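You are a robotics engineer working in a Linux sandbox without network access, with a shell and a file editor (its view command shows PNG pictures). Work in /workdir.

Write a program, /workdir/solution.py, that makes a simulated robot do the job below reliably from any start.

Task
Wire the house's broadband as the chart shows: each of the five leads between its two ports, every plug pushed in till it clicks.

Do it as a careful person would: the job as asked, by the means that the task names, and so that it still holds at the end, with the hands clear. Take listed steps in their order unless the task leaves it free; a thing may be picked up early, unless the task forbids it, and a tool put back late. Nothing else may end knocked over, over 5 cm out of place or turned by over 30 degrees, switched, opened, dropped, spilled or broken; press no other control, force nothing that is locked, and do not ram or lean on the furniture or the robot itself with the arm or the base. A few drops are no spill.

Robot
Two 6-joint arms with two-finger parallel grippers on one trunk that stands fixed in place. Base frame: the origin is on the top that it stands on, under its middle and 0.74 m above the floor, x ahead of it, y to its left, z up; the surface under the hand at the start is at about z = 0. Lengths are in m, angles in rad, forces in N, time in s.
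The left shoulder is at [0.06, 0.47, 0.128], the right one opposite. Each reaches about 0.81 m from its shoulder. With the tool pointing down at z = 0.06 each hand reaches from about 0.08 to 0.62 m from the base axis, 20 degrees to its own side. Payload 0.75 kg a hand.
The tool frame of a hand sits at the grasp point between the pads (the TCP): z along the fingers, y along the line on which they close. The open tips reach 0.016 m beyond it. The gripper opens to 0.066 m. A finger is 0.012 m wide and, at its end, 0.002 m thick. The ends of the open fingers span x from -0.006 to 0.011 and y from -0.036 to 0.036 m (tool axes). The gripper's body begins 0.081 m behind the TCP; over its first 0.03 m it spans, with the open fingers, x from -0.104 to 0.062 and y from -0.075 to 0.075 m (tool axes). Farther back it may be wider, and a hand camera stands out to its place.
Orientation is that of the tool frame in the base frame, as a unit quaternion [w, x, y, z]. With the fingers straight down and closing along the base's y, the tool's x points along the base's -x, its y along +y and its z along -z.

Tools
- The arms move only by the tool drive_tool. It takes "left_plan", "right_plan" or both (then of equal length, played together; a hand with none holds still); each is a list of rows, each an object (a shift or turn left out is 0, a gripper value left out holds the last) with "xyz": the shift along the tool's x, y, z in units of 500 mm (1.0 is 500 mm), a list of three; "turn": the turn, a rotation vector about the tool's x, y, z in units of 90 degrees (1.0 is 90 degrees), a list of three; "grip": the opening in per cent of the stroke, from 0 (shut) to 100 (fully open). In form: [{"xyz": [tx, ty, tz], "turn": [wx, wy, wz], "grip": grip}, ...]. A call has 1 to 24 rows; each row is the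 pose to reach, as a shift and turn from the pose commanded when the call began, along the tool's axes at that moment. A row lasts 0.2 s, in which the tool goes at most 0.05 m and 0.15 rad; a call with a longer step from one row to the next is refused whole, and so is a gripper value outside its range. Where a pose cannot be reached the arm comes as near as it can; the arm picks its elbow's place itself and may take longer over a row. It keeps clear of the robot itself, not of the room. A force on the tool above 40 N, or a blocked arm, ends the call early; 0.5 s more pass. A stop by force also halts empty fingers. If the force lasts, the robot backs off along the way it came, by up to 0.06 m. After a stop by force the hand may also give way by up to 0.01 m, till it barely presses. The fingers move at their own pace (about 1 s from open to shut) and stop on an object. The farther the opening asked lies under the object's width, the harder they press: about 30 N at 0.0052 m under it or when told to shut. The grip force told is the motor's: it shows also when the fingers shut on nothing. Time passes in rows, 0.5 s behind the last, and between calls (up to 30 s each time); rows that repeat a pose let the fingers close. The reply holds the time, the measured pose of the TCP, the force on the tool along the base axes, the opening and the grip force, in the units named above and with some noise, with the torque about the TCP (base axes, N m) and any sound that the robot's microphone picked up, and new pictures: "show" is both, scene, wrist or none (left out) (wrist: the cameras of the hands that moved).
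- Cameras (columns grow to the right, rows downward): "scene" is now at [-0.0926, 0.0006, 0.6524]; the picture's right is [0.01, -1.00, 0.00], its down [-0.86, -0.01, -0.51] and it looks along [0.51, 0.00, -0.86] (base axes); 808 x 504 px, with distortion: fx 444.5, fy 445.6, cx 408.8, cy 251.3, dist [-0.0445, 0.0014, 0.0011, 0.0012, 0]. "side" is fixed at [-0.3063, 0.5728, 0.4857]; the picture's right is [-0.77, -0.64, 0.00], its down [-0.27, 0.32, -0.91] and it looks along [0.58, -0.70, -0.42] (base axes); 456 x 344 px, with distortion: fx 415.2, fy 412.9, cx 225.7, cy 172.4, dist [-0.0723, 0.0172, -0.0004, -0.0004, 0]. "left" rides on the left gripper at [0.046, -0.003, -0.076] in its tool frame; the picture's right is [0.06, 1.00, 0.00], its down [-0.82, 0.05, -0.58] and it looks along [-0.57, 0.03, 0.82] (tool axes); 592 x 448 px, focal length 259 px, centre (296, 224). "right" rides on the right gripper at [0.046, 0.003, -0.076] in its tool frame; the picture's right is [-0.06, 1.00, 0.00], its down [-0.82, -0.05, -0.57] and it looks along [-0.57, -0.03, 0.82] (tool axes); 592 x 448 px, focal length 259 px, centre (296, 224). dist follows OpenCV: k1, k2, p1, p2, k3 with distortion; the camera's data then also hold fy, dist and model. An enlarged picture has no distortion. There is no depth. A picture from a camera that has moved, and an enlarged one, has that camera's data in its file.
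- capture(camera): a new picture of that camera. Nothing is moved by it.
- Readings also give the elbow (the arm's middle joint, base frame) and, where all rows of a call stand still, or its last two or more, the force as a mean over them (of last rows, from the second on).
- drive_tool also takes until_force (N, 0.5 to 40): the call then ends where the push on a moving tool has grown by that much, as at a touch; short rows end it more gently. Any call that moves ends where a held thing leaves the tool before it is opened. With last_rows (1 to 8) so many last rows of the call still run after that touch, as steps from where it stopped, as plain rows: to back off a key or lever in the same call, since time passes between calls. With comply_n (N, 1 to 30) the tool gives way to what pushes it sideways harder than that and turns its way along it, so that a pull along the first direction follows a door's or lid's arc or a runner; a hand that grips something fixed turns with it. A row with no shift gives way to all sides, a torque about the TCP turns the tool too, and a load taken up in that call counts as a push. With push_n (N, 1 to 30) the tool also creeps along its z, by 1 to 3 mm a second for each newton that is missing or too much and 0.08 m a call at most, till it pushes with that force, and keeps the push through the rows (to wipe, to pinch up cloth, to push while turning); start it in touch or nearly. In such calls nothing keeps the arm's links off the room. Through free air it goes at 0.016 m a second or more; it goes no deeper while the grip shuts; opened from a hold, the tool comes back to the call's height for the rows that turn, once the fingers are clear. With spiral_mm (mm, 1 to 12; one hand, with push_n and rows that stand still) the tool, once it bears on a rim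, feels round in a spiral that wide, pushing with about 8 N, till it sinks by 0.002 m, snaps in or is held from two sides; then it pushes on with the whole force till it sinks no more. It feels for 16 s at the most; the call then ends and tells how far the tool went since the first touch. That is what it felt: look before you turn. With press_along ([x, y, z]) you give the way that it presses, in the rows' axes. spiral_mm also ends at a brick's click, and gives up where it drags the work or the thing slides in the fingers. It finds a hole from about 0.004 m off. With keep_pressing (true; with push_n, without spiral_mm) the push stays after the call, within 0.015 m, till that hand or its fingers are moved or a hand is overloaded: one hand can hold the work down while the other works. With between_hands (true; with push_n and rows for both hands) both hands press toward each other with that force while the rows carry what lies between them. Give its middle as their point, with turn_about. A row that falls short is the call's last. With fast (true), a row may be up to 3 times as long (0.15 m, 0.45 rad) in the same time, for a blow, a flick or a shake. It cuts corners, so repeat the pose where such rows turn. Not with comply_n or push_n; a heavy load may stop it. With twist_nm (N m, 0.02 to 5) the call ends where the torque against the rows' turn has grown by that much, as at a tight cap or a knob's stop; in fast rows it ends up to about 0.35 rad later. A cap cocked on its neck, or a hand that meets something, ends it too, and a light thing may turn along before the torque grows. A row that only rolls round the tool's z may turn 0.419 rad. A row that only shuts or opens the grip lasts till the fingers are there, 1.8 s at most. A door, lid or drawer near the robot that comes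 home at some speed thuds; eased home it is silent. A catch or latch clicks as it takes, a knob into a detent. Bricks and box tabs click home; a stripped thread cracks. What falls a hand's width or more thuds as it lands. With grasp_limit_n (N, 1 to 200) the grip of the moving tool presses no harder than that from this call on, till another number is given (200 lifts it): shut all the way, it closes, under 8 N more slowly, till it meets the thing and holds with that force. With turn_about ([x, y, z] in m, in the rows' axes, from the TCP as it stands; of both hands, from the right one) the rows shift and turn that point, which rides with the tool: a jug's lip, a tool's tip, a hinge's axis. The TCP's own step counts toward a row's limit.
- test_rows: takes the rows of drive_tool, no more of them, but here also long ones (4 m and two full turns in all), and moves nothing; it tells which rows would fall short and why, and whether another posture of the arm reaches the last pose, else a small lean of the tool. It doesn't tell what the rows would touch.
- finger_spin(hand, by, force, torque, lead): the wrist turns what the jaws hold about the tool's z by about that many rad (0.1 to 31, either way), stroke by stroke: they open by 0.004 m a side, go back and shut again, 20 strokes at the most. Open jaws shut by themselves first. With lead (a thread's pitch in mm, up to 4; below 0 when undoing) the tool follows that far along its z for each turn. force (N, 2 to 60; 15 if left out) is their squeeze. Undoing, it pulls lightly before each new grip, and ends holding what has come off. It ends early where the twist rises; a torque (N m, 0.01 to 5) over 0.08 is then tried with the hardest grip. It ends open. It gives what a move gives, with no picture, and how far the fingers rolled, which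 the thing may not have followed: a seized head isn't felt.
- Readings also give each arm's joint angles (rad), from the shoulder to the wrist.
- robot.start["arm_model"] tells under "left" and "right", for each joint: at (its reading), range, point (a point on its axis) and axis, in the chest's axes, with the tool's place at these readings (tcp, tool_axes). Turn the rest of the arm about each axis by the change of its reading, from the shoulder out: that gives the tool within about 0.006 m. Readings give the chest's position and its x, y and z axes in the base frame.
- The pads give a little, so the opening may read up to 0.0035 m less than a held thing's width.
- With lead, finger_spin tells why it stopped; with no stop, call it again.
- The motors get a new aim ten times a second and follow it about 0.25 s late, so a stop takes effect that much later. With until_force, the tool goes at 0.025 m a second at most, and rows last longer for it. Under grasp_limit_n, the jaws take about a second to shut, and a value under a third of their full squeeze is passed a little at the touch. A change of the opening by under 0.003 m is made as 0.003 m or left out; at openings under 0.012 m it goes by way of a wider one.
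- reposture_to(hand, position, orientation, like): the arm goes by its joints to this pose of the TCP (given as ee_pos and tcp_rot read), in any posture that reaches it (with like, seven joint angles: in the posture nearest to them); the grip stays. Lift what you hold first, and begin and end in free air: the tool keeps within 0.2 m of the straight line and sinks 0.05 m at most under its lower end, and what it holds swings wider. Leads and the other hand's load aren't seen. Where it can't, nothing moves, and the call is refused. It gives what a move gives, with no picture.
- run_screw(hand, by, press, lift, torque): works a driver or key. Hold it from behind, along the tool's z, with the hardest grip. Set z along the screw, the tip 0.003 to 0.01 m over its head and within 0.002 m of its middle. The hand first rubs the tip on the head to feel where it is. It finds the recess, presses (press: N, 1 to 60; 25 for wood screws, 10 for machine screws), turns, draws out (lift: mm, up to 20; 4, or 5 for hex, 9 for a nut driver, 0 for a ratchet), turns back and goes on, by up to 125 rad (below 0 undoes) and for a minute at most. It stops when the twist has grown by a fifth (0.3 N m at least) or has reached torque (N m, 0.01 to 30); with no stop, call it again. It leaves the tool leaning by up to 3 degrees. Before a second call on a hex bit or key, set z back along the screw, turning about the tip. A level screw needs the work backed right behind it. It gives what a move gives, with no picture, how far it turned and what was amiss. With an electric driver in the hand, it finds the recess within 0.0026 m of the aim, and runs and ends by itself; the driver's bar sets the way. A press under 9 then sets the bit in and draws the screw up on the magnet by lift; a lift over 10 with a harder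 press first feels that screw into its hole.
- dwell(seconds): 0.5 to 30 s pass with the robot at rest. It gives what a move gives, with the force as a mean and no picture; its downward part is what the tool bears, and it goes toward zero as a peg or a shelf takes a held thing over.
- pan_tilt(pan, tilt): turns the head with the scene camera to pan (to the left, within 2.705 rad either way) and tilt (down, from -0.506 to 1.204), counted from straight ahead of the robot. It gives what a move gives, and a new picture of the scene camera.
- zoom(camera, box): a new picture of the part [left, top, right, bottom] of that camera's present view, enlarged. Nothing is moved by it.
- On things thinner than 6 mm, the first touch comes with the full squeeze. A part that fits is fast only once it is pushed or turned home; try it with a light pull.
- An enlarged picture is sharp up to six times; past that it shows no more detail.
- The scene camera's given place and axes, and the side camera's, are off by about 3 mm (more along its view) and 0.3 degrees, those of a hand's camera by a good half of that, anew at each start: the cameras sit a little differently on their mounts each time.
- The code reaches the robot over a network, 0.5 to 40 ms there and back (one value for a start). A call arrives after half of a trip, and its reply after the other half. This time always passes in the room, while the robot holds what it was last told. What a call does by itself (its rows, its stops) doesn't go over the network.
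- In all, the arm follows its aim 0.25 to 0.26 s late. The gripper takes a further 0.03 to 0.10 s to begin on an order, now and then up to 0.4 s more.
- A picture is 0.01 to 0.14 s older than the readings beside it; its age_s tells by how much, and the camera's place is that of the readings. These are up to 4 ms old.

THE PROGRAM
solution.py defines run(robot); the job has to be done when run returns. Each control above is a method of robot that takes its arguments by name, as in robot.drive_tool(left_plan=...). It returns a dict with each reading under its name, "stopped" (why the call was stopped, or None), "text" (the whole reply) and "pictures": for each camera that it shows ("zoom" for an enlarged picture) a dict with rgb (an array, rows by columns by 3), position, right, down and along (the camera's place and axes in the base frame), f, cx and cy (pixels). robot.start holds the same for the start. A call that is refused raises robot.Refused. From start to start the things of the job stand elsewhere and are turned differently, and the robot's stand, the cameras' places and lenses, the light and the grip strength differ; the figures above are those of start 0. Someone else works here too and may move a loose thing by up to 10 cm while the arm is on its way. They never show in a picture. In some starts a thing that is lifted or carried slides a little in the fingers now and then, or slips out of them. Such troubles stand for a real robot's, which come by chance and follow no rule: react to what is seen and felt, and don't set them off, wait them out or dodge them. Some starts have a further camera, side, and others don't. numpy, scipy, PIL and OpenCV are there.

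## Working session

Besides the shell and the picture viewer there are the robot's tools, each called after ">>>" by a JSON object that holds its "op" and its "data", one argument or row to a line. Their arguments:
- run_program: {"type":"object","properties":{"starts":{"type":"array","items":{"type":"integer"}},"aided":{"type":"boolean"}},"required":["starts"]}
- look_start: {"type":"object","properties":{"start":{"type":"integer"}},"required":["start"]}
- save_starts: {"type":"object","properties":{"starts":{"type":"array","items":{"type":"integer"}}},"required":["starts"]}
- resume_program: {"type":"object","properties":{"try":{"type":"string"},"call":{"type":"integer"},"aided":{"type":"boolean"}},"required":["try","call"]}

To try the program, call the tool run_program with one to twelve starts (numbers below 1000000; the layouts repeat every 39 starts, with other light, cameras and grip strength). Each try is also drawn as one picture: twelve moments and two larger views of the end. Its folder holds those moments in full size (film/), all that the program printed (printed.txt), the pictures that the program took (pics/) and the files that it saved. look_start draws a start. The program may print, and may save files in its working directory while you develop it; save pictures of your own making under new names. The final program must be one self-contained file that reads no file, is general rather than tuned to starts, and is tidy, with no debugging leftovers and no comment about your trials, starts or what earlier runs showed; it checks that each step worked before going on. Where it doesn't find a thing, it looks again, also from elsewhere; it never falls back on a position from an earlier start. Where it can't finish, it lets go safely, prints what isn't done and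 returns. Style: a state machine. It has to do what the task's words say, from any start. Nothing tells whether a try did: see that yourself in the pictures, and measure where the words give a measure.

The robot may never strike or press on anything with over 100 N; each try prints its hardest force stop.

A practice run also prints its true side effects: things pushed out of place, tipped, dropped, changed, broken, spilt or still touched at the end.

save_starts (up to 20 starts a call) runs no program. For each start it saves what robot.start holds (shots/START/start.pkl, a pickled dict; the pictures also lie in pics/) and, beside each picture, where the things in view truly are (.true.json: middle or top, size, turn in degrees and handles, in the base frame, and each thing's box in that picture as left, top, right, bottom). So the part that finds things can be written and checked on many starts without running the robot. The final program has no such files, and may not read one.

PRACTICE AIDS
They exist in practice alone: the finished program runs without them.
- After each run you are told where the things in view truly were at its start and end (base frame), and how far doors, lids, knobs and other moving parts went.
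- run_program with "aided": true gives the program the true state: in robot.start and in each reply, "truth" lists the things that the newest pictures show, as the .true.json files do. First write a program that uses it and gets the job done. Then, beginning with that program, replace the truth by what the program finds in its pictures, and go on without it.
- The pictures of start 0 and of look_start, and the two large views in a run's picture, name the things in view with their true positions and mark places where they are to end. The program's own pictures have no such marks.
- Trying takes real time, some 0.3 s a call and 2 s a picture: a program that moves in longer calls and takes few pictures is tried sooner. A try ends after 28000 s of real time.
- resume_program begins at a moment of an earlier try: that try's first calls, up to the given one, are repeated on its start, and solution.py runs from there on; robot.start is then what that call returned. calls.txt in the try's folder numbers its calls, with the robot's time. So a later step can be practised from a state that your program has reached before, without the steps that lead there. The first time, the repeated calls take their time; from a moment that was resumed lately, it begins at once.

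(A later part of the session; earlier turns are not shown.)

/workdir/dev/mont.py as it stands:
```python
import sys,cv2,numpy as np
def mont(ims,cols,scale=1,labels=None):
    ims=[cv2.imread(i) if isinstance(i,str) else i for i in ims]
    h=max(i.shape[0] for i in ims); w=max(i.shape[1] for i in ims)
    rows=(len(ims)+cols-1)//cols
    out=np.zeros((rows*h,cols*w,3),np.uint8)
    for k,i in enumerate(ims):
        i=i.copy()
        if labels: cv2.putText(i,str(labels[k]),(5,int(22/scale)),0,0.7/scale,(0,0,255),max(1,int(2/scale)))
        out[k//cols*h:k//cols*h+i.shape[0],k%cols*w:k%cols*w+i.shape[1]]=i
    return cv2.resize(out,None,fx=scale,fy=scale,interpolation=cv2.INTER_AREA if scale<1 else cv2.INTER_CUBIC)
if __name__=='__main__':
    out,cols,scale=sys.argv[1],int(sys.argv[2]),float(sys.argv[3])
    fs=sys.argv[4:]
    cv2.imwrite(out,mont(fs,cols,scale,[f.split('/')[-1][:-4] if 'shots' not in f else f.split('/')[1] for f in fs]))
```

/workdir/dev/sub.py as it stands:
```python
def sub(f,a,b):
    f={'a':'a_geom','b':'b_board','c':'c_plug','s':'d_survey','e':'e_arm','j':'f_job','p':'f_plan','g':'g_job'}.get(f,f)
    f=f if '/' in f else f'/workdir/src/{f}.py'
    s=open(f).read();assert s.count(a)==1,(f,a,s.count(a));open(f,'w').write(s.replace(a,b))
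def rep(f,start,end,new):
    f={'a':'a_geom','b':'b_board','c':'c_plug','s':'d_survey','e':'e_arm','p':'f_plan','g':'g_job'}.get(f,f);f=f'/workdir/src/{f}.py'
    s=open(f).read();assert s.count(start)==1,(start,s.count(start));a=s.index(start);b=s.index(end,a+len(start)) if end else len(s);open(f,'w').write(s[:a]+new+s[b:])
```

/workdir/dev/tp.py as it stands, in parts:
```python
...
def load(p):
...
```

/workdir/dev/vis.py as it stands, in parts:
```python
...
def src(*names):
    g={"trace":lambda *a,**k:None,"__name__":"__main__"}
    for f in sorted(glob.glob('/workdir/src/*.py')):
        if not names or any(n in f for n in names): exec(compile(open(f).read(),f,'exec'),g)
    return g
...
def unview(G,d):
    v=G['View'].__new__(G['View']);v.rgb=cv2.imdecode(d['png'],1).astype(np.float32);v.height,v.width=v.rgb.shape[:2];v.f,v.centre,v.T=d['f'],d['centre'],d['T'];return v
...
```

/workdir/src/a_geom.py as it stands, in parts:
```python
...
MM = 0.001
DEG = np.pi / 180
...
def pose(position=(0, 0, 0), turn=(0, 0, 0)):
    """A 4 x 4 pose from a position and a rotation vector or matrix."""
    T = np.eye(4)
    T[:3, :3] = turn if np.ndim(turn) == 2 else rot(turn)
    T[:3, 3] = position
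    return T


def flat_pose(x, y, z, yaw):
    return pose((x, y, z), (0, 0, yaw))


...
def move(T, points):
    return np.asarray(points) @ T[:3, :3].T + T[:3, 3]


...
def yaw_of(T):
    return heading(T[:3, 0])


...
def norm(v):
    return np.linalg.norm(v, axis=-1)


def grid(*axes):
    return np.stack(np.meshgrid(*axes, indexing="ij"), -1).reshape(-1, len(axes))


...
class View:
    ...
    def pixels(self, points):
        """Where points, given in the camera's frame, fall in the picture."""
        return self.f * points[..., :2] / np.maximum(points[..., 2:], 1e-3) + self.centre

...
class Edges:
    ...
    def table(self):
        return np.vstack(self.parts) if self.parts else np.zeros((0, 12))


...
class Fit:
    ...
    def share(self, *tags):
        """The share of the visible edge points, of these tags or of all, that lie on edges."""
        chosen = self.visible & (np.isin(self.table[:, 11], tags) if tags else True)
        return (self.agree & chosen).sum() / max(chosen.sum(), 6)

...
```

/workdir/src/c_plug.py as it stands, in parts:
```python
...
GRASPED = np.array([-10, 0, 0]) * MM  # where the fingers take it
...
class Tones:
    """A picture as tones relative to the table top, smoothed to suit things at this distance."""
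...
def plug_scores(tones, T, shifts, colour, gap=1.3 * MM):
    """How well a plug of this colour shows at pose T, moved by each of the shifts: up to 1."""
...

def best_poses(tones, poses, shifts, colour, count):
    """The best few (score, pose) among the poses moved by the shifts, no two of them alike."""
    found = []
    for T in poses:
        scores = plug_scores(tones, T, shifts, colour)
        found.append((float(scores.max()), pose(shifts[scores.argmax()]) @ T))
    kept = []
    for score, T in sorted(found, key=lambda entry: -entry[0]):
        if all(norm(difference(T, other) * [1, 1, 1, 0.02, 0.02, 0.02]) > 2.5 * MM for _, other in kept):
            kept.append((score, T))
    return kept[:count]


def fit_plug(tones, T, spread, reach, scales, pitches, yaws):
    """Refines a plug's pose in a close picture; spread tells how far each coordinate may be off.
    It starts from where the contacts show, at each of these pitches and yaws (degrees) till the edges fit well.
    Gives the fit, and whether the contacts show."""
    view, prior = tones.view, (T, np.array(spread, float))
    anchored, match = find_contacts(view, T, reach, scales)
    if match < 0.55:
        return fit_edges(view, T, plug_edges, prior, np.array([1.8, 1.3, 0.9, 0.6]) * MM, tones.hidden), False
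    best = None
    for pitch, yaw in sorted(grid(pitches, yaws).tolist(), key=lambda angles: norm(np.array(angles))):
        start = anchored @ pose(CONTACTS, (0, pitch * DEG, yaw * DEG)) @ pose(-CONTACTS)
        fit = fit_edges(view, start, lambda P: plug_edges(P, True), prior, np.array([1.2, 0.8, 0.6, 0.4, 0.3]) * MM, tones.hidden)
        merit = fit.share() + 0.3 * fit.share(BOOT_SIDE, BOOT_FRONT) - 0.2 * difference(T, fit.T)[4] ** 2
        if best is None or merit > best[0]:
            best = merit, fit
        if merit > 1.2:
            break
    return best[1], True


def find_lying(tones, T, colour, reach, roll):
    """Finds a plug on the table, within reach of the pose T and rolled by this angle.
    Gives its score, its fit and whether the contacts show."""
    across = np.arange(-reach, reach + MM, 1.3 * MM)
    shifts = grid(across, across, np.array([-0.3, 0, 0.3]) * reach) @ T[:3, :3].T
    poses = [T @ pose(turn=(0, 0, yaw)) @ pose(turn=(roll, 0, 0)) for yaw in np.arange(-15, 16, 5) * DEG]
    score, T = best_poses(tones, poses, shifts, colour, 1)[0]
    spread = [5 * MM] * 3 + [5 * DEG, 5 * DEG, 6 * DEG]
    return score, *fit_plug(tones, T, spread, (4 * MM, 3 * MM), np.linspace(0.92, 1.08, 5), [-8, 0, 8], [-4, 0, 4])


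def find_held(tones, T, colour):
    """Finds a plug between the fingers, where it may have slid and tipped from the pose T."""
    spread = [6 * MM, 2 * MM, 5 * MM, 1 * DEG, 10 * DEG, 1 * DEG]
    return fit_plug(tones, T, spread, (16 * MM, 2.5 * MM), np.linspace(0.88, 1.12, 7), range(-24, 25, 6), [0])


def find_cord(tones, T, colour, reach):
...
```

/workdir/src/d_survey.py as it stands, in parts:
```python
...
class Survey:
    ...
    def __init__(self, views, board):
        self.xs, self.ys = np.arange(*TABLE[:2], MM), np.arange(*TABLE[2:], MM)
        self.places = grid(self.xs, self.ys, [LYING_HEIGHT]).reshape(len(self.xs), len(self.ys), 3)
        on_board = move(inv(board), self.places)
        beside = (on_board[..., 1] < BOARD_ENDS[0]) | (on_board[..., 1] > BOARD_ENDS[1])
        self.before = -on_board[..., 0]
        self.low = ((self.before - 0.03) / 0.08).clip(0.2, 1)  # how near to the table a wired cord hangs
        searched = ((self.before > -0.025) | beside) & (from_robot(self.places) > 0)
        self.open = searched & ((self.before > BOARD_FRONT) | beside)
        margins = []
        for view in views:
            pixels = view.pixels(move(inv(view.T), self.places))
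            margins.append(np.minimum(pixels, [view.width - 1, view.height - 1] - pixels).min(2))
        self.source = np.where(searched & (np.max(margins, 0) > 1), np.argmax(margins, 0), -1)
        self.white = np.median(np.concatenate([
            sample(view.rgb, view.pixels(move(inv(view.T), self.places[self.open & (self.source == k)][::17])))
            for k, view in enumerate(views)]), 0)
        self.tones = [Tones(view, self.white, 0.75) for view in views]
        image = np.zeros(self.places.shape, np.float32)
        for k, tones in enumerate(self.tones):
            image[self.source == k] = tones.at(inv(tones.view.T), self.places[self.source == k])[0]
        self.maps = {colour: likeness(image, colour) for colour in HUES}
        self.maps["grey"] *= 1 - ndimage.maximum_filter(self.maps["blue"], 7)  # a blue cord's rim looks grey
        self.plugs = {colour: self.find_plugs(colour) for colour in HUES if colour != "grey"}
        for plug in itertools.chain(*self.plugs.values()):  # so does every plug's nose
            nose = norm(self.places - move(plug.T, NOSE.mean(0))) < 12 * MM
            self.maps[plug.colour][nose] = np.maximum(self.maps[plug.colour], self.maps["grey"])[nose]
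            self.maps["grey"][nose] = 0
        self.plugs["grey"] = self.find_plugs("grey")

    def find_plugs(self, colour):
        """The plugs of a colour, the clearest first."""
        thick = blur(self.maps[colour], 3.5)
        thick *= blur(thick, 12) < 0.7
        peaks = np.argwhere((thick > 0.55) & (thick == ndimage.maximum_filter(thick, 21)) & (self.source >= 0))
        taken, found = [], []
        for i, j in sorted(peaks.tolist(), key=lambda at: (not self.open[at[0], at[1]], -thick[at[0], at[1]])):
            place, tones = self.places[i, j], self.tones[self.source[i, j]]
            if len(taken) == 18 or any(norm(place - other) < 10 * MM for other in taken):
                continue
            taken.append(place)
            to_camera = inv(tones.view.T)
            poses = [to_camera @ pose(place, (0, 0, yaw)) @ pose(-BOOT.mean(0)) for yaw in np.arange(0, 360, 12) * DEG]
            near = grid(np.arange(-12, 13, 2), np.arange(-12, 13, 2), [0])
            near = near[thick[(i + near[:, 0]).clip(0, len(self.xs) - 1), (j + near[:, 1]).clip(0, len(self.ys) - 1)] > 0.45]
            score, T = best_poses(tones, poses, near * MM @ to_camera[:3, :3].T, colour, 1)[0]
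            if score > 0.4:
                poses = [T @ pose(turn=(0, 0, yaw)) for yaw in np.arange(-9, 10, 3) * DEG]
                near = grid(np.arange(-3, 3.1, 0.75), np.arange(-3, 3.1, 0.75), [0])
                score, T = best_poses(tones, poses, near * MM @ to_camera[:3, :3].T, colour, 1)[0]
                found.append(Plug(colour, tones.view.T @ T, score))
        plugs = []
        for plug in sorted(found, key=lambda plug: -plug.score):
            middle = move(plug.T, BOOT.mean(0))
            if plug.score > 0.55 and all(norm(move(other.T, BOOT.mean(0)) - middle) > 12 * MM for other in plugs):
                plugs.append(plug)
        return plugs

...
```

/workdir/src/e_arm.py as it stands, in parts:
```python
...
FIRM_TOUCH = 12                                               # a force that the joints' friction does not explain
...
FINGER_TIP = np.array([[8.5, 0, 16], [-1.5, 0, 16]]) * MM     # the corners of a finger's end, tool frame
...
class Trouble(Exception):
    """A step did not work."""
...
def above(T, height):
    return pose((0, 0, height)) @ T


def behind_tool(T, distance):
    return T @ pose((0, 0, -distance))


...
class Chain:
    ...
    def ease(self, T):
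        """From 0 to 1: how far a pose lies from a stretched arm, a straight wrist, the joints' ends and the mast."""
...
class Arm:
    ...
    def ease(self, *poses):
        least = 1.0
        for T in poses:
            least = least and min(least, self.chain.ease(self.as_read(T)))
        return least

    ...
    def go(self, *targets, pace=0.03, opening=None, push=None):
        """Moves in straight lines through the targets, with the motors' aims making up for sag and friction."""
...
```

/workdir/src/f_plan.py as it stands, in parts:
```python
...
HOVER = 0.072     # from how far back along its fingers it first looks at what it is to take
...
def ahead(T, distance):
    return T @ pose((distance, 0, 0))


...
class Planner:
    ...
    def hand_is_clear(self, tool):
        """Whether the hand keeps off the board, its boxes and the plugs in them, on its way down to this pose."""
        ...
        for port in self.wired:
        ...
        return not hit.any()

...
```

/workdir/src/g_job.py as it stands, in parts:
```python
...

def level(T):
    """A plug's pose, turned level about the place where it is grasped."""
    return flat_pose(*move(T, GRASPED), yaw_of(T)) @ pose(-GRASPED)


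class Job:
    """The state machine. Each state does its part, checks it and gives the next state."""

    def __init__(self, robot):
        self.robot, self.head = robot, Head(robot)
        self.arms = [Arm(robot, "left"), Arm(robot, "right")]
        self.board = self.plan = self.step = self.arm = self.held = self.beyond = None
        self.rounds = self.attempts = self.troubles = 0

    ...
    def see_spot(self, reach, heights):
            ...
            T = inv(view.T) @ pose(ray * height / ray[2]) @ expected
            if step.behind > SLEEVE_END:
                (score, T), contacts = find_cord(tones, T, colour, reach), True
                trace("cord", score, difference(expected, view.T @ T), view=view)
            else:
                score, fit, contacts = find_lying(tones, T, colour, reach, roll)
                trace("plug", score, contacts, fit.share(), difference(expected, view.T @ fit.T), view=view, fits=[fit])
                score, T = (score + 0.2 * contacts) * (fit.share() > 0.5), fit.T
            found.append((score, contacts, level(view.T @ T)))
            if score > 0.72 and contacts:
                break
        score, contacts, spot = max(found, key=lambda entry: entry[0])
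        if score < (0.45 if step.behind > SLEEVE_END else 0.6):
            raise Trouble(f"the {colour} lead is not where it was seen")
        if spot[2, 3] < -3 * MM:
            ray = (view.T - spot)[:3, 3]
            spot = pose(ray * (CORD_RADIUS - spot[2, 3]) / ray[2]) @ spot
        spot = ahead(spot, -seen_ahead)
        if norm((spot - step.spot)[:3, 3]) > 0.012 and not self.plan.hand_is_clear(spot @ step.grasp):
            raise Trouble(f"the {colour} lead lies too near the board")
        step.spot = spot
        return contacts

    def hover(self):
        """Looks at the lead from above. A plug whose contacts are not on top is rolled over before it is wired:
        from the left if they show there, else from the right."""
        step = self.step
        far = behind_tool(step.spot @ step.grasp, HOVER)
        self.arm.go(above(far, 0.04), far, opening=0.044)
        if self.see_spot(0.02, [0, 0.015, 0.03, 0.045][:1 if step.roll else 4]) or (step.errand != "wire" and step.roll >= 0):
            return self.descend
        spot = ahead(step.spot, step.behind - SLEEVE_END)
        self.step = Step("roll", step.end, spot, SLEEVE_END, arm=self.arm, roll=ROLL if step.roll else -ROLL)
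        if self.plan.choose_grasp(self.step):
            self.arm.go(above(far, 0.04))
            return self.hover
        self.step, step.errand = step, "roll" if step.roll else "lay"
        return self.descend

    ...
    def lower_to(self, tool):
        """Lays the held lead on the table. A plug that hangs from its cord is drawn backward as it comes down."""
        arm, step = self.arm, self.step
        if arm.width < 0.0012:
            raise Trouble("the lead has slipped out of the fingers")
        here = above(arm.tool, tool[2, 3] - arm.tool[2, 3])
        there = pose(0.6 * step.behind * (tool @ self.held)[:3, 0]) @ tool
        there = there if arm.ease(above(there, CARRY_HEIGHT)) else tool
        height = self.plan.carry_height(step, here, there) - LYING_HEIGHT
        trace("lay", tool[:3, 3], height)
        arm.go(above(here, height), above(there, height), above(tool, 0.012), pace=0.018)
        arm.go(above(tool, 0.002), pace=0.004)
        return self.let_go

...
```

View /workdir/dev/v/m2.png

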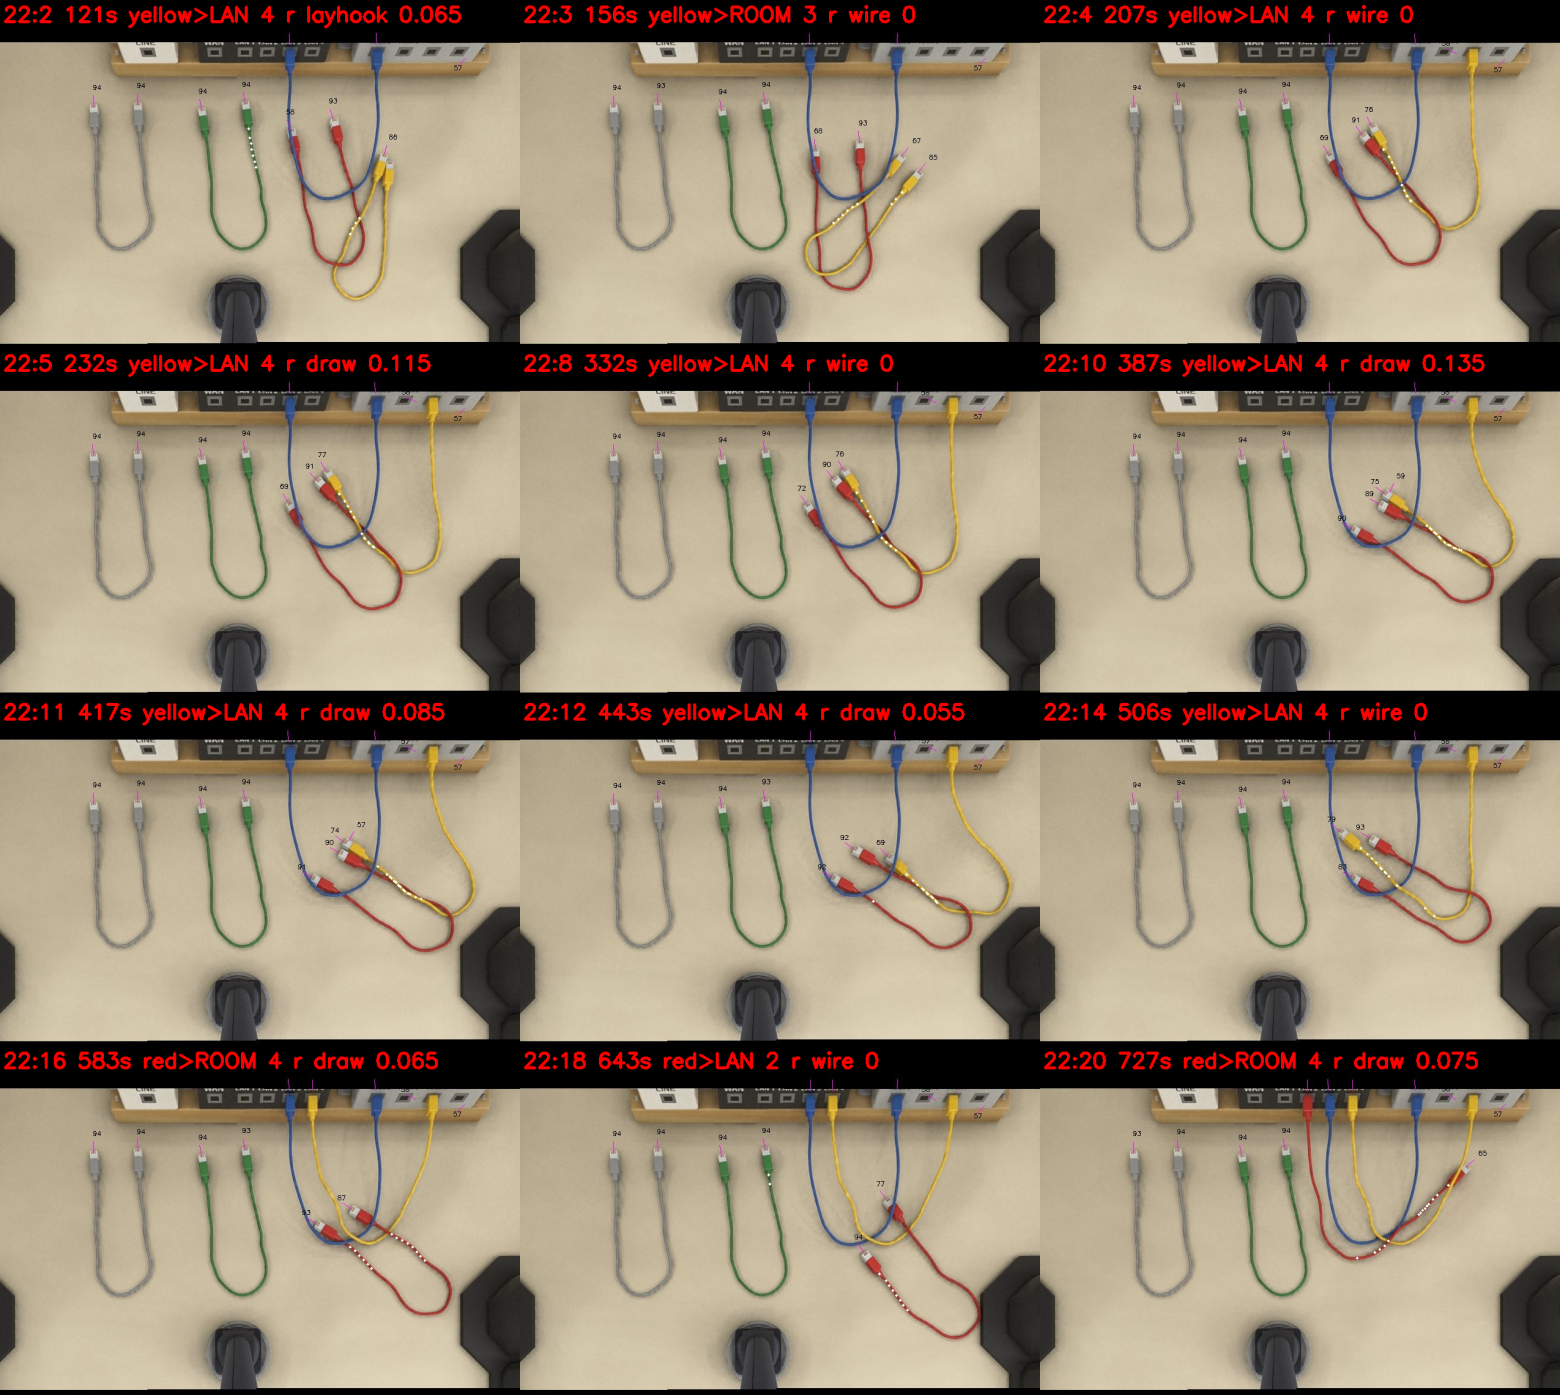

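View /workdir/dev/v/m.png

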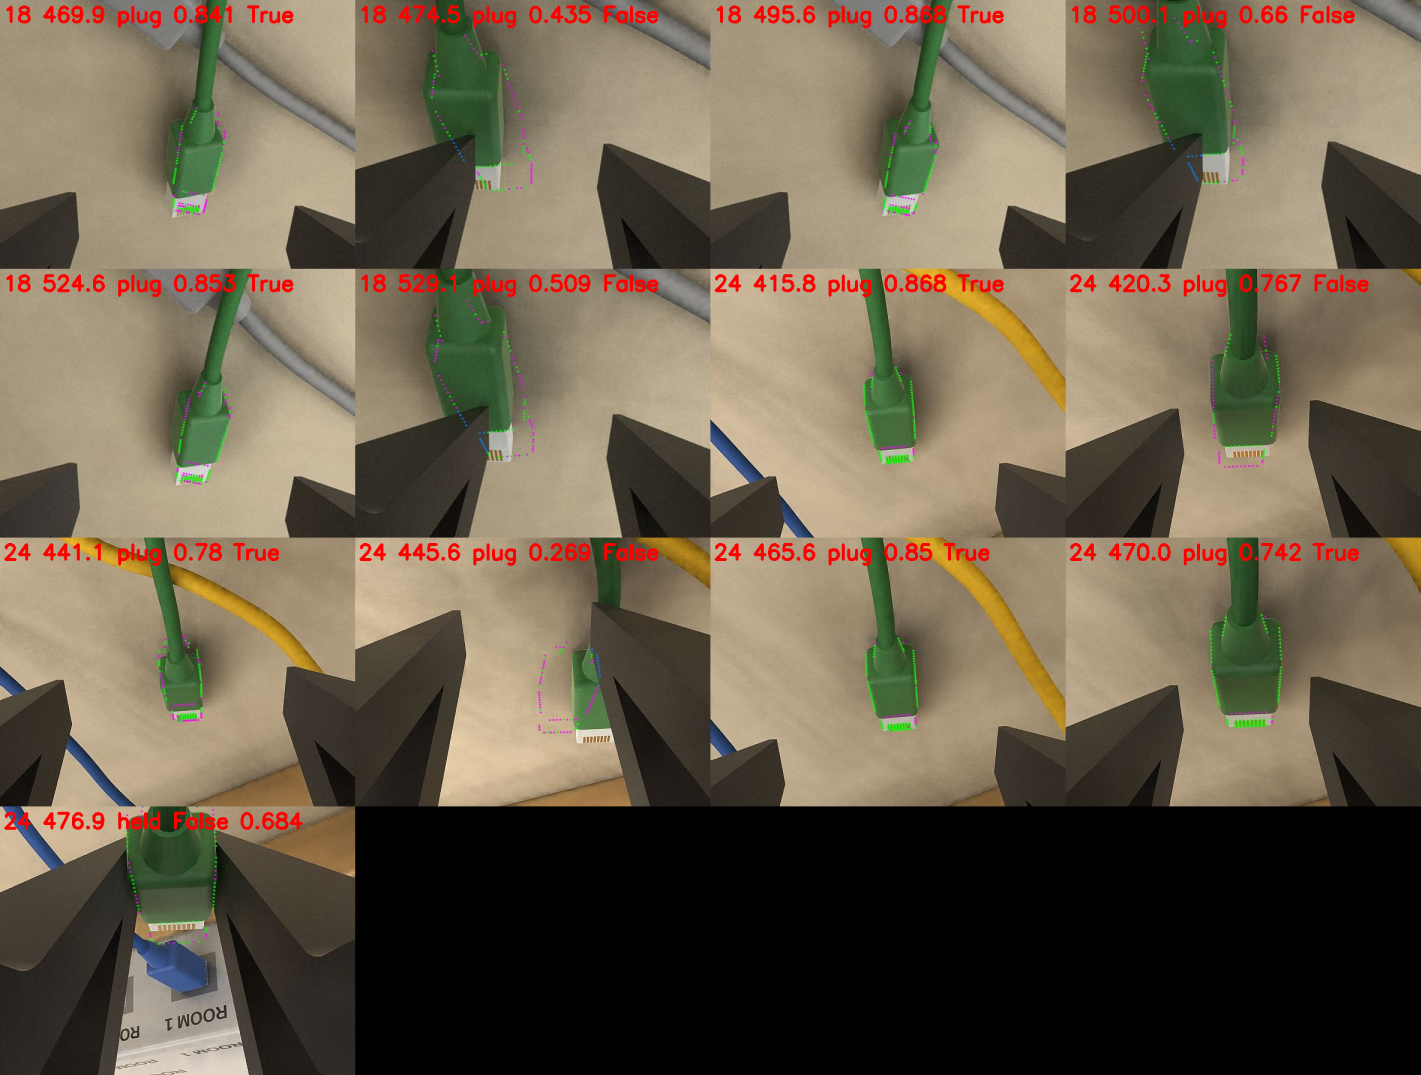

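```bash
cd /workdir/dev && cat vis.py | head -40; cp -r ../src src_old6; python3 - <<'E'
from sub import *
rep('c','def find_lying(','def find_held(','''def find_lying(tones, T, colour, reach, roll):
    """Finds a plug on the table, within reach of the pose T and rolled by this angle. Its cord may hold its tail up.
    Gives its score, its fit and whether the contacts show."""
    across, found = np.arange(-reach, reach + MM, 1.3 * MM), []
    shifts = grid(across, across, np.array([-0.3, 0, 0.3]) * reach) @ T[:3, :3].T
    spread = [5 * MM] * 3 + [7 * DEG, 7 * DEG, 6 * DEG]
    for pitch in np.array([0, 16, 32, -16]) * DEG:
        poses = [T @ pose(turn=(0, 0, yaw)) @ pose(turn=(0, pitch, 0)) @ pose(turn=(roll, 0, 0)) for yaw in np.arange(-15, 16, 5) * DEG]
        score, P = best_pose(tones, poses, shifts, colour)
        fit, contacts = fit_plug(tones, P, spread, (4 * MM, 3 * MM), np.linspace(0.92, 1.08, 5), [-8, 0, 8], [-4, 0, 4])
        found.append((score + fit.share() + 0.2 * contacts - 0.1 * abs(pitch), score, fit, contacts))
        if contacts and fit.share() > 0.92:
            break
    return max(found, key=lambda entry: entry[0])[1:]


''')
rep('c','def best_poses(','def fit_plug(','''def best_pose(tones, poses, shifts, colour):
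    """The best score and pose among the poses moved by the shifts."""
    scores = np.array([plug_scores(tones, T, shifts, colour) for T in poses])
    i, j = np.unravel_index(scores.argmax(), scores.shape)
    return float(scores[i, j]), pose(shifts[j]) @ poses[i]


''')
s=open('/workdir/src/d_survey.py').read().replace('best_poses(','best_pose(').replace(', colour, 1)[0]',', colour)');open('/workdir/src/d_survey.py','w').write(s)
E
cat > tpit.py <<'E'
from vis import *
import time,re
from mont import mont
from multiprocessing import Pool
G=src();globals().update(G)
def one(j):
    run,l=j;n=l.split()[-1];d=pickle.load(open(f'{run}/{n}.pkl','rb'));v=unview(G,d)
    hid=cv2.imdecode(d['hidden'],0).astype(np.float32);T=d['args'][0]
    t=time.time();sc,fit,c=find_lying(Tones(v,d['white'],T[2,3],hid),*(tuple(d['args'])+(0,))[:4]);t=time.time()-t
    W=v.T@fit.T;im=np.ascontiguousarray(v.rgb[...,::-1].astype(np.uint8))
    for p,vv,g in zip(v.pixels(move(fit.T,fit.table[:,:3])),fit.visible,fit.agree): cv2.circle(im,(int(p[0]),int(p[1])),2,(0,255,0) if g else (255,0,255) if vv else (255,128,0),-1)
    return run.split('/')[-1],l.split()[0],l.split()[2:5],sc,c,fit.share(),-np.arcsin(W[2,0])/DEG,np.arcsin(W[2,1])/DEG,W[2,3]*1000,t,cv2.resize(im,None,fx=.55,fy=.55,interpolation=cv2.INTER_AREA)
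if __name__=='__main__':
    J=[(run,l) for r in sys.argv[1:] for run in sorted(glob.glob(f'/workdir/runs/{r}*')) for l in open(run+'/log.txt') if re.match(r'\s+[\d.]+ plug ',l)]
    R=Pool(2).map(one,J);ims=[];labs=[]
    for r in R:
        if r[5]<.9 or abs(r[6])>7 or not r[4]:
            print(r[0],r[1],*r[2],'-> %.2f %s %.2f pitch %.0f roll %.0f z %.0f  %.1fs'%r[3:10]);ims.append(r[10]);labs.append(r[0][9:]+' '+r[1]+' p%.0f'%r[6])
    A=np.array([r[5:10] for r in R]);print(len(R),np.percentile(A,[5,25,50,75,95],axis=0))
    cv2.imwrite('/workdir/dev/v/m.png',mont(ims[:20],5,.95,labs))
E
OMP_NUM_THREADS=1 python3 tpit.py 052_start18 052_start24 051_start26
```

```text
import sys,json,glob,os,pickle
sys.path.insert(0,'/workdir/dev')
import numpy as np,cv2
from mont import mont
np.set_printoptions(precision=2,suppress=True,linewidth=170)
def loadpic(p):
    p=p[:-4] if p.endswith('.png') else p
    d=json.load(open(p+'.json')); d['rgb']=cv2.imread(p+'.png')[...,::-1].copy(); return d
def src(*names):
    g={"trace":lambda *a,**k:None,"__name__":"__main__"}
    for f in sorted(glob.glob('/workdir/src/*.py')):
        if not names or any(n in f for n in names): exec(compile(open(f).read(),f,'exec'),g)
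    return g
def draw(view,fit,scale=1,im=None):
    if im is None:
        im=np.ascontiguousarray(view.rgb[...,::-1].astype(np.uint8))
        if scale!=1: im=cv2.resize(im,None,fx=scale,fy=scale,interpolation=cv2.INTER_CUBIC)
    px=view.pixels(fit.table[:,:3]@fit.T[:3,:3].T+fit.T[:3,3])
    for p,v,a in zip(px,fit.visible,fit.agree):
        p=(p+.5)*scale-.5
        if abs(p).max()<5000: cv2.circle(im,(int(p[0]*8),int(p[1]*8)),10,(0,255,0) if a else (255,0,255) if v else (255,128,0),-1,cv2.LINE_AA,3)
    return im
def raw(run,s):
    """the raw zoom picture that an annotated picture was drawn on"""
    a=cv2.imread(glob.glob(f'/workdir/runs/{run}/{s}_*.jpg')[0]);best=None
    for p in sorted(glob.glob(f'/workdir/runs/{run}/pics/*zoom.png')):
        b=cv2.imread(p)
        if b.shape==a.shape:
            d=np.abs(b[::8,::8].astype(int)-a[::8,::8]).mean()
            if best is None or d<best[0]: best=(d,p)
    return best[1]
def unview(G,d):
    v=G['View'].__new__(G['View']);v.rgb=cv2.imdecode(d['png'],1).astype(np.float32);v.height,v.width=v.rgb.shape[:2];v.f,v.centre,v.T=d['f'],d['centre'],d['T'];return v
def dumps(G,runs,name):
    for p in sorted(glob.glob(f'/workdir/runs/{runs}*/s*.pkl')):
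        d=pickle.load(open(p,'rb'))
        if d.get('name')==name:
            v=unview(G,d);h=None if d['hidden'] is None else cv2.imdecode(d['hidden'],0).astype(np.float32)
            yield p.split('start')[1][:-4],G['Tones'](v,d['white'],d['args'][0][2,3],h),d['args']
052_start18 223.8 0.932 True 0.915 -> 0.93 True 0.89 pitch -1 roll 1 z 10  0.6s
052_start18 381.7 0.96 True 0.826 -> 0.96 True 0.83 pitch 1 roll -0 z 5  1.0s
052_start18 469.9 0.841 True 0.59 -> 0.84 True 0.61 pitch -2 roll 5 z 7  1.0s
052_start18 474.5 0.435 False 0.5 -> 0.44 False 0.50 pitch 1 roll -1 z 9  0.2s
052_start18 495.6 0.868 True 0.679 -> 0.87 True 0.65 pitch 4 roll 7 z 5  1.0s
052_start18 500.1 0.66 False 0.563 -> 0.66 False 0.51 pitch -2 roll -1 z 5  0.2s
052_start18 524.6 0.853 True 0.636 -> 0.85 True 0.63 pitch -2 roll 5 z 4  1.0s
052_start18 529.1 0.509 False 0.437 -> 0.51 False 0.41 pitch -1 roll -1 z 5  0.2s
052_start18 591.0 0.955 True 0.899 -> 0.96 True 0.88 pitch 2 roll -2 z 13  0.6s
052_start18 690.2 0.958 True 0.888 -> 0.96 True 0.89 pitch 3 roll -1 z 5  1.0s
052_start24 415.8 0.868 True 0.871 -> 0.87 True 0.89 pitch 10 roll 1 z 7  0.5s
052_start24 420.3 0.767 False 0.44 -> 0.78 True 0.93 pitch 12 roll 1 z 9  0.1s
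052_start24 441.1 0.78 True 0.599 -> 0.75 True 0.92 pitch 12 roll -2 z 11  0.8s
052_start24 445.6 0.269 False 0.267 -> 0.36 False 0.56 pitch 29 roll 2 z 0  0.2s
052_start24 465.6 0.85 True 0.876 -> 0.85 True 0.88 pitch 11 roll 0 z 8  0.9s
052_start24 470.0 0.742 True 0.904 -> 0.74 True 0.91 pitch 11 roll 1 z 9  0.4s
052_start24 504.7 0.885 True 0.878 -> 0.88 True 0.88 pitch 4 roll 1 z 8  0.3s
052_start24 714.2 0.92 True 0.93 -> 0.92 True 0.96 pitch 9 roll -0 z 6  0.2s
052_start24 718.7 0.787 True 0.899 -> 0.77 True 0.99 pitch 10 roll -0 z 6  0.2s
052_start24 784.4 0.955 True 0.903 -> 0.95 True 0.90 pitch -1 roll 1 z 8  1.0s
052_start24 788.7 0.946 True 0.887 -> 0.95 True 0.89 pitch -1 roll 0 z 7  0.6s
052_start24 855.2 0.932 True 0.859 -> 0.93 True 0.86 pitch 0 roll 1 z 7  1.0s
052_start24 930.7 0.824 False 0.875 -> 0.82 False 0.88 pitch -1 roll 1 z 6  0.7s
052_start24 930.7 0.78 False 0.719 -> 0.78 False 0.71 pitch -2 roll 1 z 13  0.6s
052_start24 930.7 0.615 False 0.649 -> 0.62 False 0.66 pitch 17 roll 2 z 28  0.6s
052_start24 930.7 0.29 False 0.473 -> 0.35 False 0.56 pitch -17 roll -2 z 46  0.6s
052_start24 935.5 0.828 False 0.872 -> 0.83 False 0.89 pitch -2 roll 0 z 6  0.2s
052_start24 966.6 0.881 True 0.685 -> 0.88 True 0.88 pitch 12 roll -1 z 4  1.1s
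052_start24 971.1 0.186 False 0.274 -> 0.26 False 0.46 pitch 35 roll -6 z 2  0.2s
052_start24 1032.3 0.88 True 0.899 -> 0.88 True 0.89 pitch -1 roll 1 z 8  0.5s
051_start26 237.5 0.94 True 0.894 -> 0.94 True 0.89 pitch 1 roll 0 z 5  1.0s
051_start26 242.3 0.932 True 0.854 -> 0.93 True 0.85 pitch 1 roll 0 z 6  0.3s
051_start26 274.3 0.695 False 0.438 -> 0.75 False 0.78 pitch 16 roll 9 z 13  0.6s
051_start26 274.3 0.617 False 0.521 -> 0.66 False 0.70 pitch 28 roll -3 z 21  0.7s
051_start26 274.3 0.545 False 0.458 -> 0.59 False 0.70 pitch 17 roll 3 z 34  0.7s
051_start26 274.3 0.417 False 0.505 -> 0.41 False 0.55 pitch 3 roll -0 z 46  0.7s
051_start26 279.2 0.597 False 0.489 -> 0.64 False 0.69 pitch 16 roll 3 z 13  0.2s
051_start26 297.5 0.638 False 0.348 -> 0.67 False 0.76 pitch 16 roll 4 z 12  0.7s
051_start26 297.5 0.611 False 0.457 -> 0.70 False 0.81 pitch 17 roll 3 z 14  0.6s
051_start26 297.5 0.555 False 0.436 -> 0.58 False 0.62 pitch 28 roll -1 z 32  0.6s
051_start26 297.5 0.245 False 0.326 -> 0.28 False 0.43 pitch 18 roll 1 z 44  0.7s
051_start26 315.9 0.708 False 0.375 -> 0.74 False 0.53 pitch 17 roll 0 z 6  0.7s
051_start26 315.9 0.636 False 0.438 -> 0.66 False 0.66 pitch 29 roll -3 z 21  0.7s
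051_start26 315.9 0.561 False 0.427 -> 0.56 False 0.65 pitch 31 roll 3 z 29  0.7s
051_start26 315.9 0.396 False 0.453 -> 0.47 False 0.65 pitch 17 roll 0 z 44  0.7s
051_start26 368.3 0.812 True 0.627 -> 0.86 True 0.88 pitch 11 roll 6 z 7  1.1s
051_start26 372.9 0.738 False 0.633 -> 0.74 False 0.67 pitch 1 roll 1 z 6  0.2s
051_start26 403.7 0.799 False 0.66 -> 0.80 False 0.71 pitch -2 roll 1 z 13  0.6s
051_start26 403.7 0.79 False 0.354 -> 0.81 False 0.42 pitch -17 roll -1 z 27  0.6s
051_start26 403.7 0.851 False 0.473 -> 0.85 False 0.55 pitch 1 roll 3 z 46  0.7s
051_start26 403.7 0.886 False 0.691 -> 0.88 False 0.73 pitch 5 roll -1 z 51  0.7s
051_start26 408.8 0.911 False 0.717 -> 0.91 False 0.73 pitch 3 roll 2 z 51  0.2s
051_start26 431.2 0.782 False 0.677 -> 0.78 False 0.67 pitch -3 roll -2 z 12  0.6s
051_start26 431.2 0.816 False 0.427 -> 0.81 False 0.55 pitch -17 roll -4 z 19  0.7s
051_start26 431.2 0.883 False 0.511 -> 0.88 False 0.49 pitch 1 roll 2 z 44  0.6s
051_start26 431.2 0.919 False 0.677 -> 0.92 False 0.66 pitch 4 roll 2 z 50  0.6s
051_start26 436.4 0.862 False 0.714 -> 0.86 False 0.71 pitch 4 roll 2 z 51  0.2s
051_start26 523.6 0.875 True 0.8 -> 0.90 True 0.91 pitch 13 roll -4 z 4  1.0s
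051_start26 528.4 0.773 True 0.889 -> 0.82 True 0.90 pitch 12 roll -4 z 6  0.5s
126 [[ 0.51 -2.14 -3.44  4.18  0.07]
 [ 0.74 -0.74 -0.31  5.56  0.17]
 [ 0.91  0.62  0.17  7.26  0.24]
 [ 0.95  3.76  0.8  10.61  0.65]
 [ 0.99 17.62  3.16 45.26  1.02]]
```

View /workdir/dev/v/m.png

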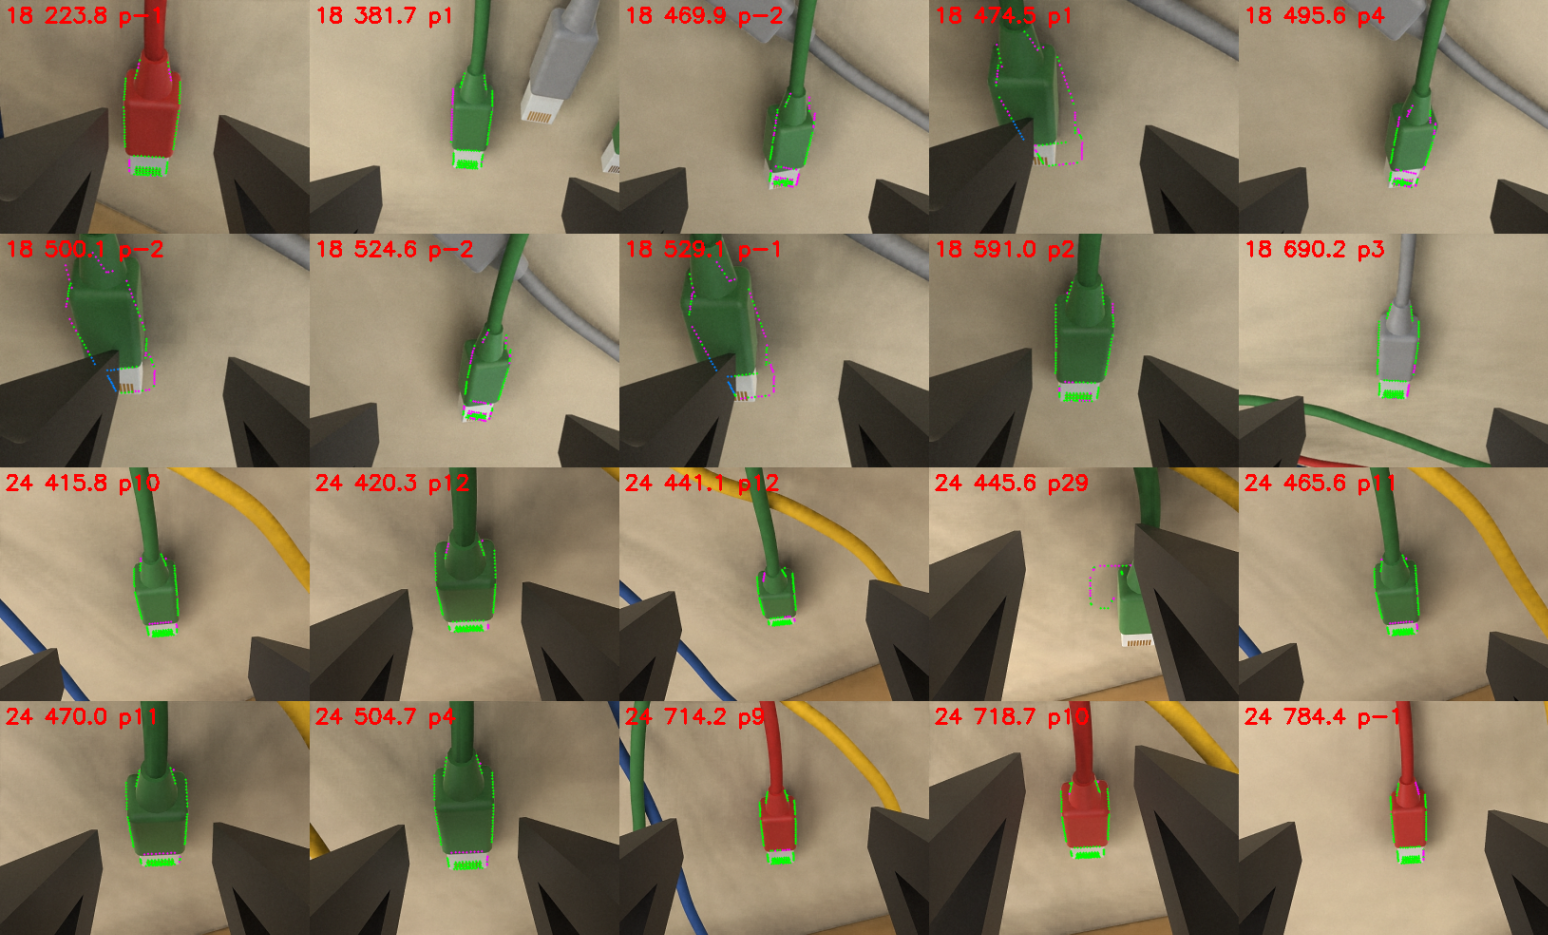

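```bash
cd /workdir/dev && python3 - <<'E'
from sub import *
sub('c','''    for pitch in np.array([0, 16, 32, -16]) * DEG:
        poses = [T @ pose(turn=(0, 0, yaw)) @ pose(turn=(0, pitch, 0)) @ pose(turn=(roll, 0, 0)) for yaw in np.arange(-15, 16, 5) * DEG]
        score, P = best_pose(tones, poses, shifts, colour)
''','''    for tilt, pitch in sorted(grid([0, 24, -24], [0, 16, 32, -16]) * DEG, key=norm):
        tipped = pose(turn=(0, pitch, 0)) @ pose(turn=(roll + tilt, 0, 0))
        score, P = best_pose(tones, [T @ pose(turn=(0, 0, yaw)) @ tipped for yaw in np.arange(-15, 16, 5) * DEG], shifts, colour)
''')
sub('c','- 0.1 * abs(pitch), score','- 0.1 * np.hypot(tilt, pitch), score')
sub('c','if contacts and fit.share() > 0.92:','if contacts and fit.share() + score > 1.8:')
sub('c','Its cord may hold its tail up.','Its cord may tip it.')
rep('g','def level(T):','class Job:','''def righted(T, share):
    """A plug's pose without its roll and with this share of its pitch, turned about the place where it is grasped."""
    pitch = -np.arcsin(T[2, 0])
    return flat_pose(*move(T, GRASPED), yaw_of(T)) @ pose(turn=(0, share * pitch * (abs(pitch) > 6 * DEG), 0)) @ pose(-GRASPED)


''')
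sub('g','found.append((score, contacts, level(view.T @ T)))','found.append((score, contacts, view.T @ T))')
rep('g','''        spot = ahead(spot, -seen_ahead)
''','''    def hover(self):''','''        spots = [righted(ahead(spot, -seen_ahead), share) for share in (1, 0.6, 0.3, 0)]
        fit_for_hand = [T for T in spots if self.plan.hand_is_clear(T @ step.grasp)
                        and arm.ease(T @ step.grasp, behind_tool(T @ step.grasp, HOVER)) > 0.1]
        if not fit_for_hand and norm((spots[-1] - step.spot)[:3, 3]) > 0.012:
            raise Trouble(f"the hand cannot get at the {colour} lead")
        step.spot = (fit_for_hand + spots[-1:])[0]
        return contacts

''')
sub('g','''        arm.go(above(here, height), above(there, height), above(tool, 0.012), pace=0.018)
        arm.go(above(tool, 0.002), pace=0.004)
''','''        touching = above(tool, -move(tool, FINGER_TIP)[:, 2].min())
        arm.go(above(here, height), above(there, height), above(touching, 0.014), pace=0.018)
        for gap in (0.008, 0.004):
            if arm.force[2] < FIRM_TOUCH / 2:
                arm.go(above(touching, gap), pace=0.004)
''')
E
OMP_NUM_THREADS=1 python3 tpit.py 052_start18 051_start26 | cut -c1-110
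```

```text
052_start18 223.8 0.932 True 0.915 -> 0.93 True 0.89 pitch -1 roll 1 z 10  0.2s
052_start18 381.7 0.96 True 0.826 -> 0.96 True 0.83 pitch 1 roll -0 z 5  2.9s
052_start18 474.5 0.435 False 0.5 -> 0.44 False 0.50 pitch 1 roll -1 z 9  0.7s
052_start18 500.1 0.66 False 0.563 -> 0.66 False 0.51 pitch -2 roll -1 z 5  0.7s
052_start18 529.1 0.509 False 0.437 -> 0.48 False 0.59 pitch 16 roll -19 z 5  0.7s
052_start18 591.0 0.955 True 0.899 -> 0.96 True 0.88 pitch 2 roll -2 z 13  0.2s
052_start18 690.2 0.958 True 0.888 -> 0.96 True 0.89 pitch 3 roll -1 z 5  0.3s
051_start26 237.5 0.94 True 0.894 -> 0.94 True 0.89 pitch 1 roll 0 z 5  0.3s
051_start26 242.3 0.932 True 0.854 -> 0.93 True 0.85 pitch 1 roll 0 z 6  1.0s
051_start26 274.3 0.695 False 0.438 -> 0.80 True 0.96 pitch 13 roll 23 z 9  2.0s
051_start26 274.3 0.617 False 0.521 -> 0.81 True 0.94 pitch 14 roll 23 z 9  2.1s
051_start26 274.3 0.545 False 0.458 -> 0.60 False 0.76 pitch 22 roll 19 z 30  2.0s
051_start26 274.3 0.417 False 0.505 -> 0.46 False 0.62 pitch 34 roll -23 z 45  2.0s
051_start26 279.2 0.597 False 0.489 -> 0.65 True 0.96 pitch 14 roll 22 z 9  0.7s
051_start26 297.5 0.638 False 0.348 -> 0.71 True 0.94 pitch 13 roll 23 z 7  1.9s
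051_start26 297.5 0.611 False 0.457 -> 0.70 True 0.96 pitch 13 roll 23 z 10  1.8s
051_start26 297.5 0.555 False 0.436 -> 0.64 False 0.68 pitch 27 roll 24 z 31  1.9s
051_start26 297.5 0.245 False 0.326 -> 0.28 False 0.43 pitch 18 roll 1 z 44  2.0s
051_start26 315.9 0.708 False 0.375 -> 0.84 True 0.95 pitch 13 roll 22 z 9  2.2s
051_start26 315.9 0.636 False 0.438 -> 0.82 True 0.94 pitch 14 roll 22 z 9  2.1s
051_start26 315.9 0.561 False 0.427 -> 0.56 False 0.72 pitch 30 roll 18 z 30  2.1s
051_start26 315.9 0.396 False 0.453 -> 0.47 False 0.65 pitch 17 roll 0 z 44  2.0s
051_start26 368.3 0.812 True 0.627 -> 0.86 True 0.88 pitch 11 roll 6 z 7  2.4s
051_start26 372.9 0.738 False 0.633 -> 0.75 False 0.73 pitch 3 roll 26 z 5  0.7s
051_start26 403.7 0.799 False 0.66 -> 0.80 False 0.71 pitch -2 roll 1 z 13  2.1s
051_start26 403.7 0.79 False 0.354 -> 0.80 False 0.45 pitch -2 roll 23 z 23  2.1s
051_start26 403.7 0.851 False 0.473 -> 0.95 False 1.00 pitch -21 roll 33 z 44  2.1s
051_start26 403.7 0.886 False 0.691 -> 0.95 False 0.99 pitch -21 roll 32 z 44  2.1s
051_start26 408.8 0.911 False 0.717 -> 0.91 False 0.73 pitch 3 roll 2 z 51  0.7s
051_start26 431.2 0.782 False 0.677 -> 0.78 False 0.67 pitch -3 roll -2 z 12  1.9s
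051_start26 431.2 0.816 False 0.427 -> 0.81 False 0.55 pitch -17 roll -4 z 19  1.9s
051_start26 431.2 0.883 False 0.511 -> 0.95 False 1.00 pitch -21 roll 33 z 44  1.9s
051_start26 431.2 0.919 False 0.677 -> 0.96 False 1.00 pitch -21 roll 33 z 44  1.9s
051_start26 436.4 0.862 False 0.714 -> 0.85 False 0.97 pitch -20 roll 31 z 44  0.7s
051_start26 523.6 0.875 True 0.8 -> 0.90 True 0.91 pitch 13 roll -4 z 4  0.5s
051_start26 528.4 0.773 True 0.889 -> 0.82 True 0.90 pitch 12 roll -4 z 6  1.0s
79 [[  0.55 -20.46 -15.83   4.69   0.07]
 [  0.89  -0.82  -0.68   5.8    0.19]
 [  0.92   0.58   0.15   8.52   0.31]
 [  0.96   2.69   1.3   13.     1.94]
 [  1.    18.14  30.84  44.01   2.41]]
```

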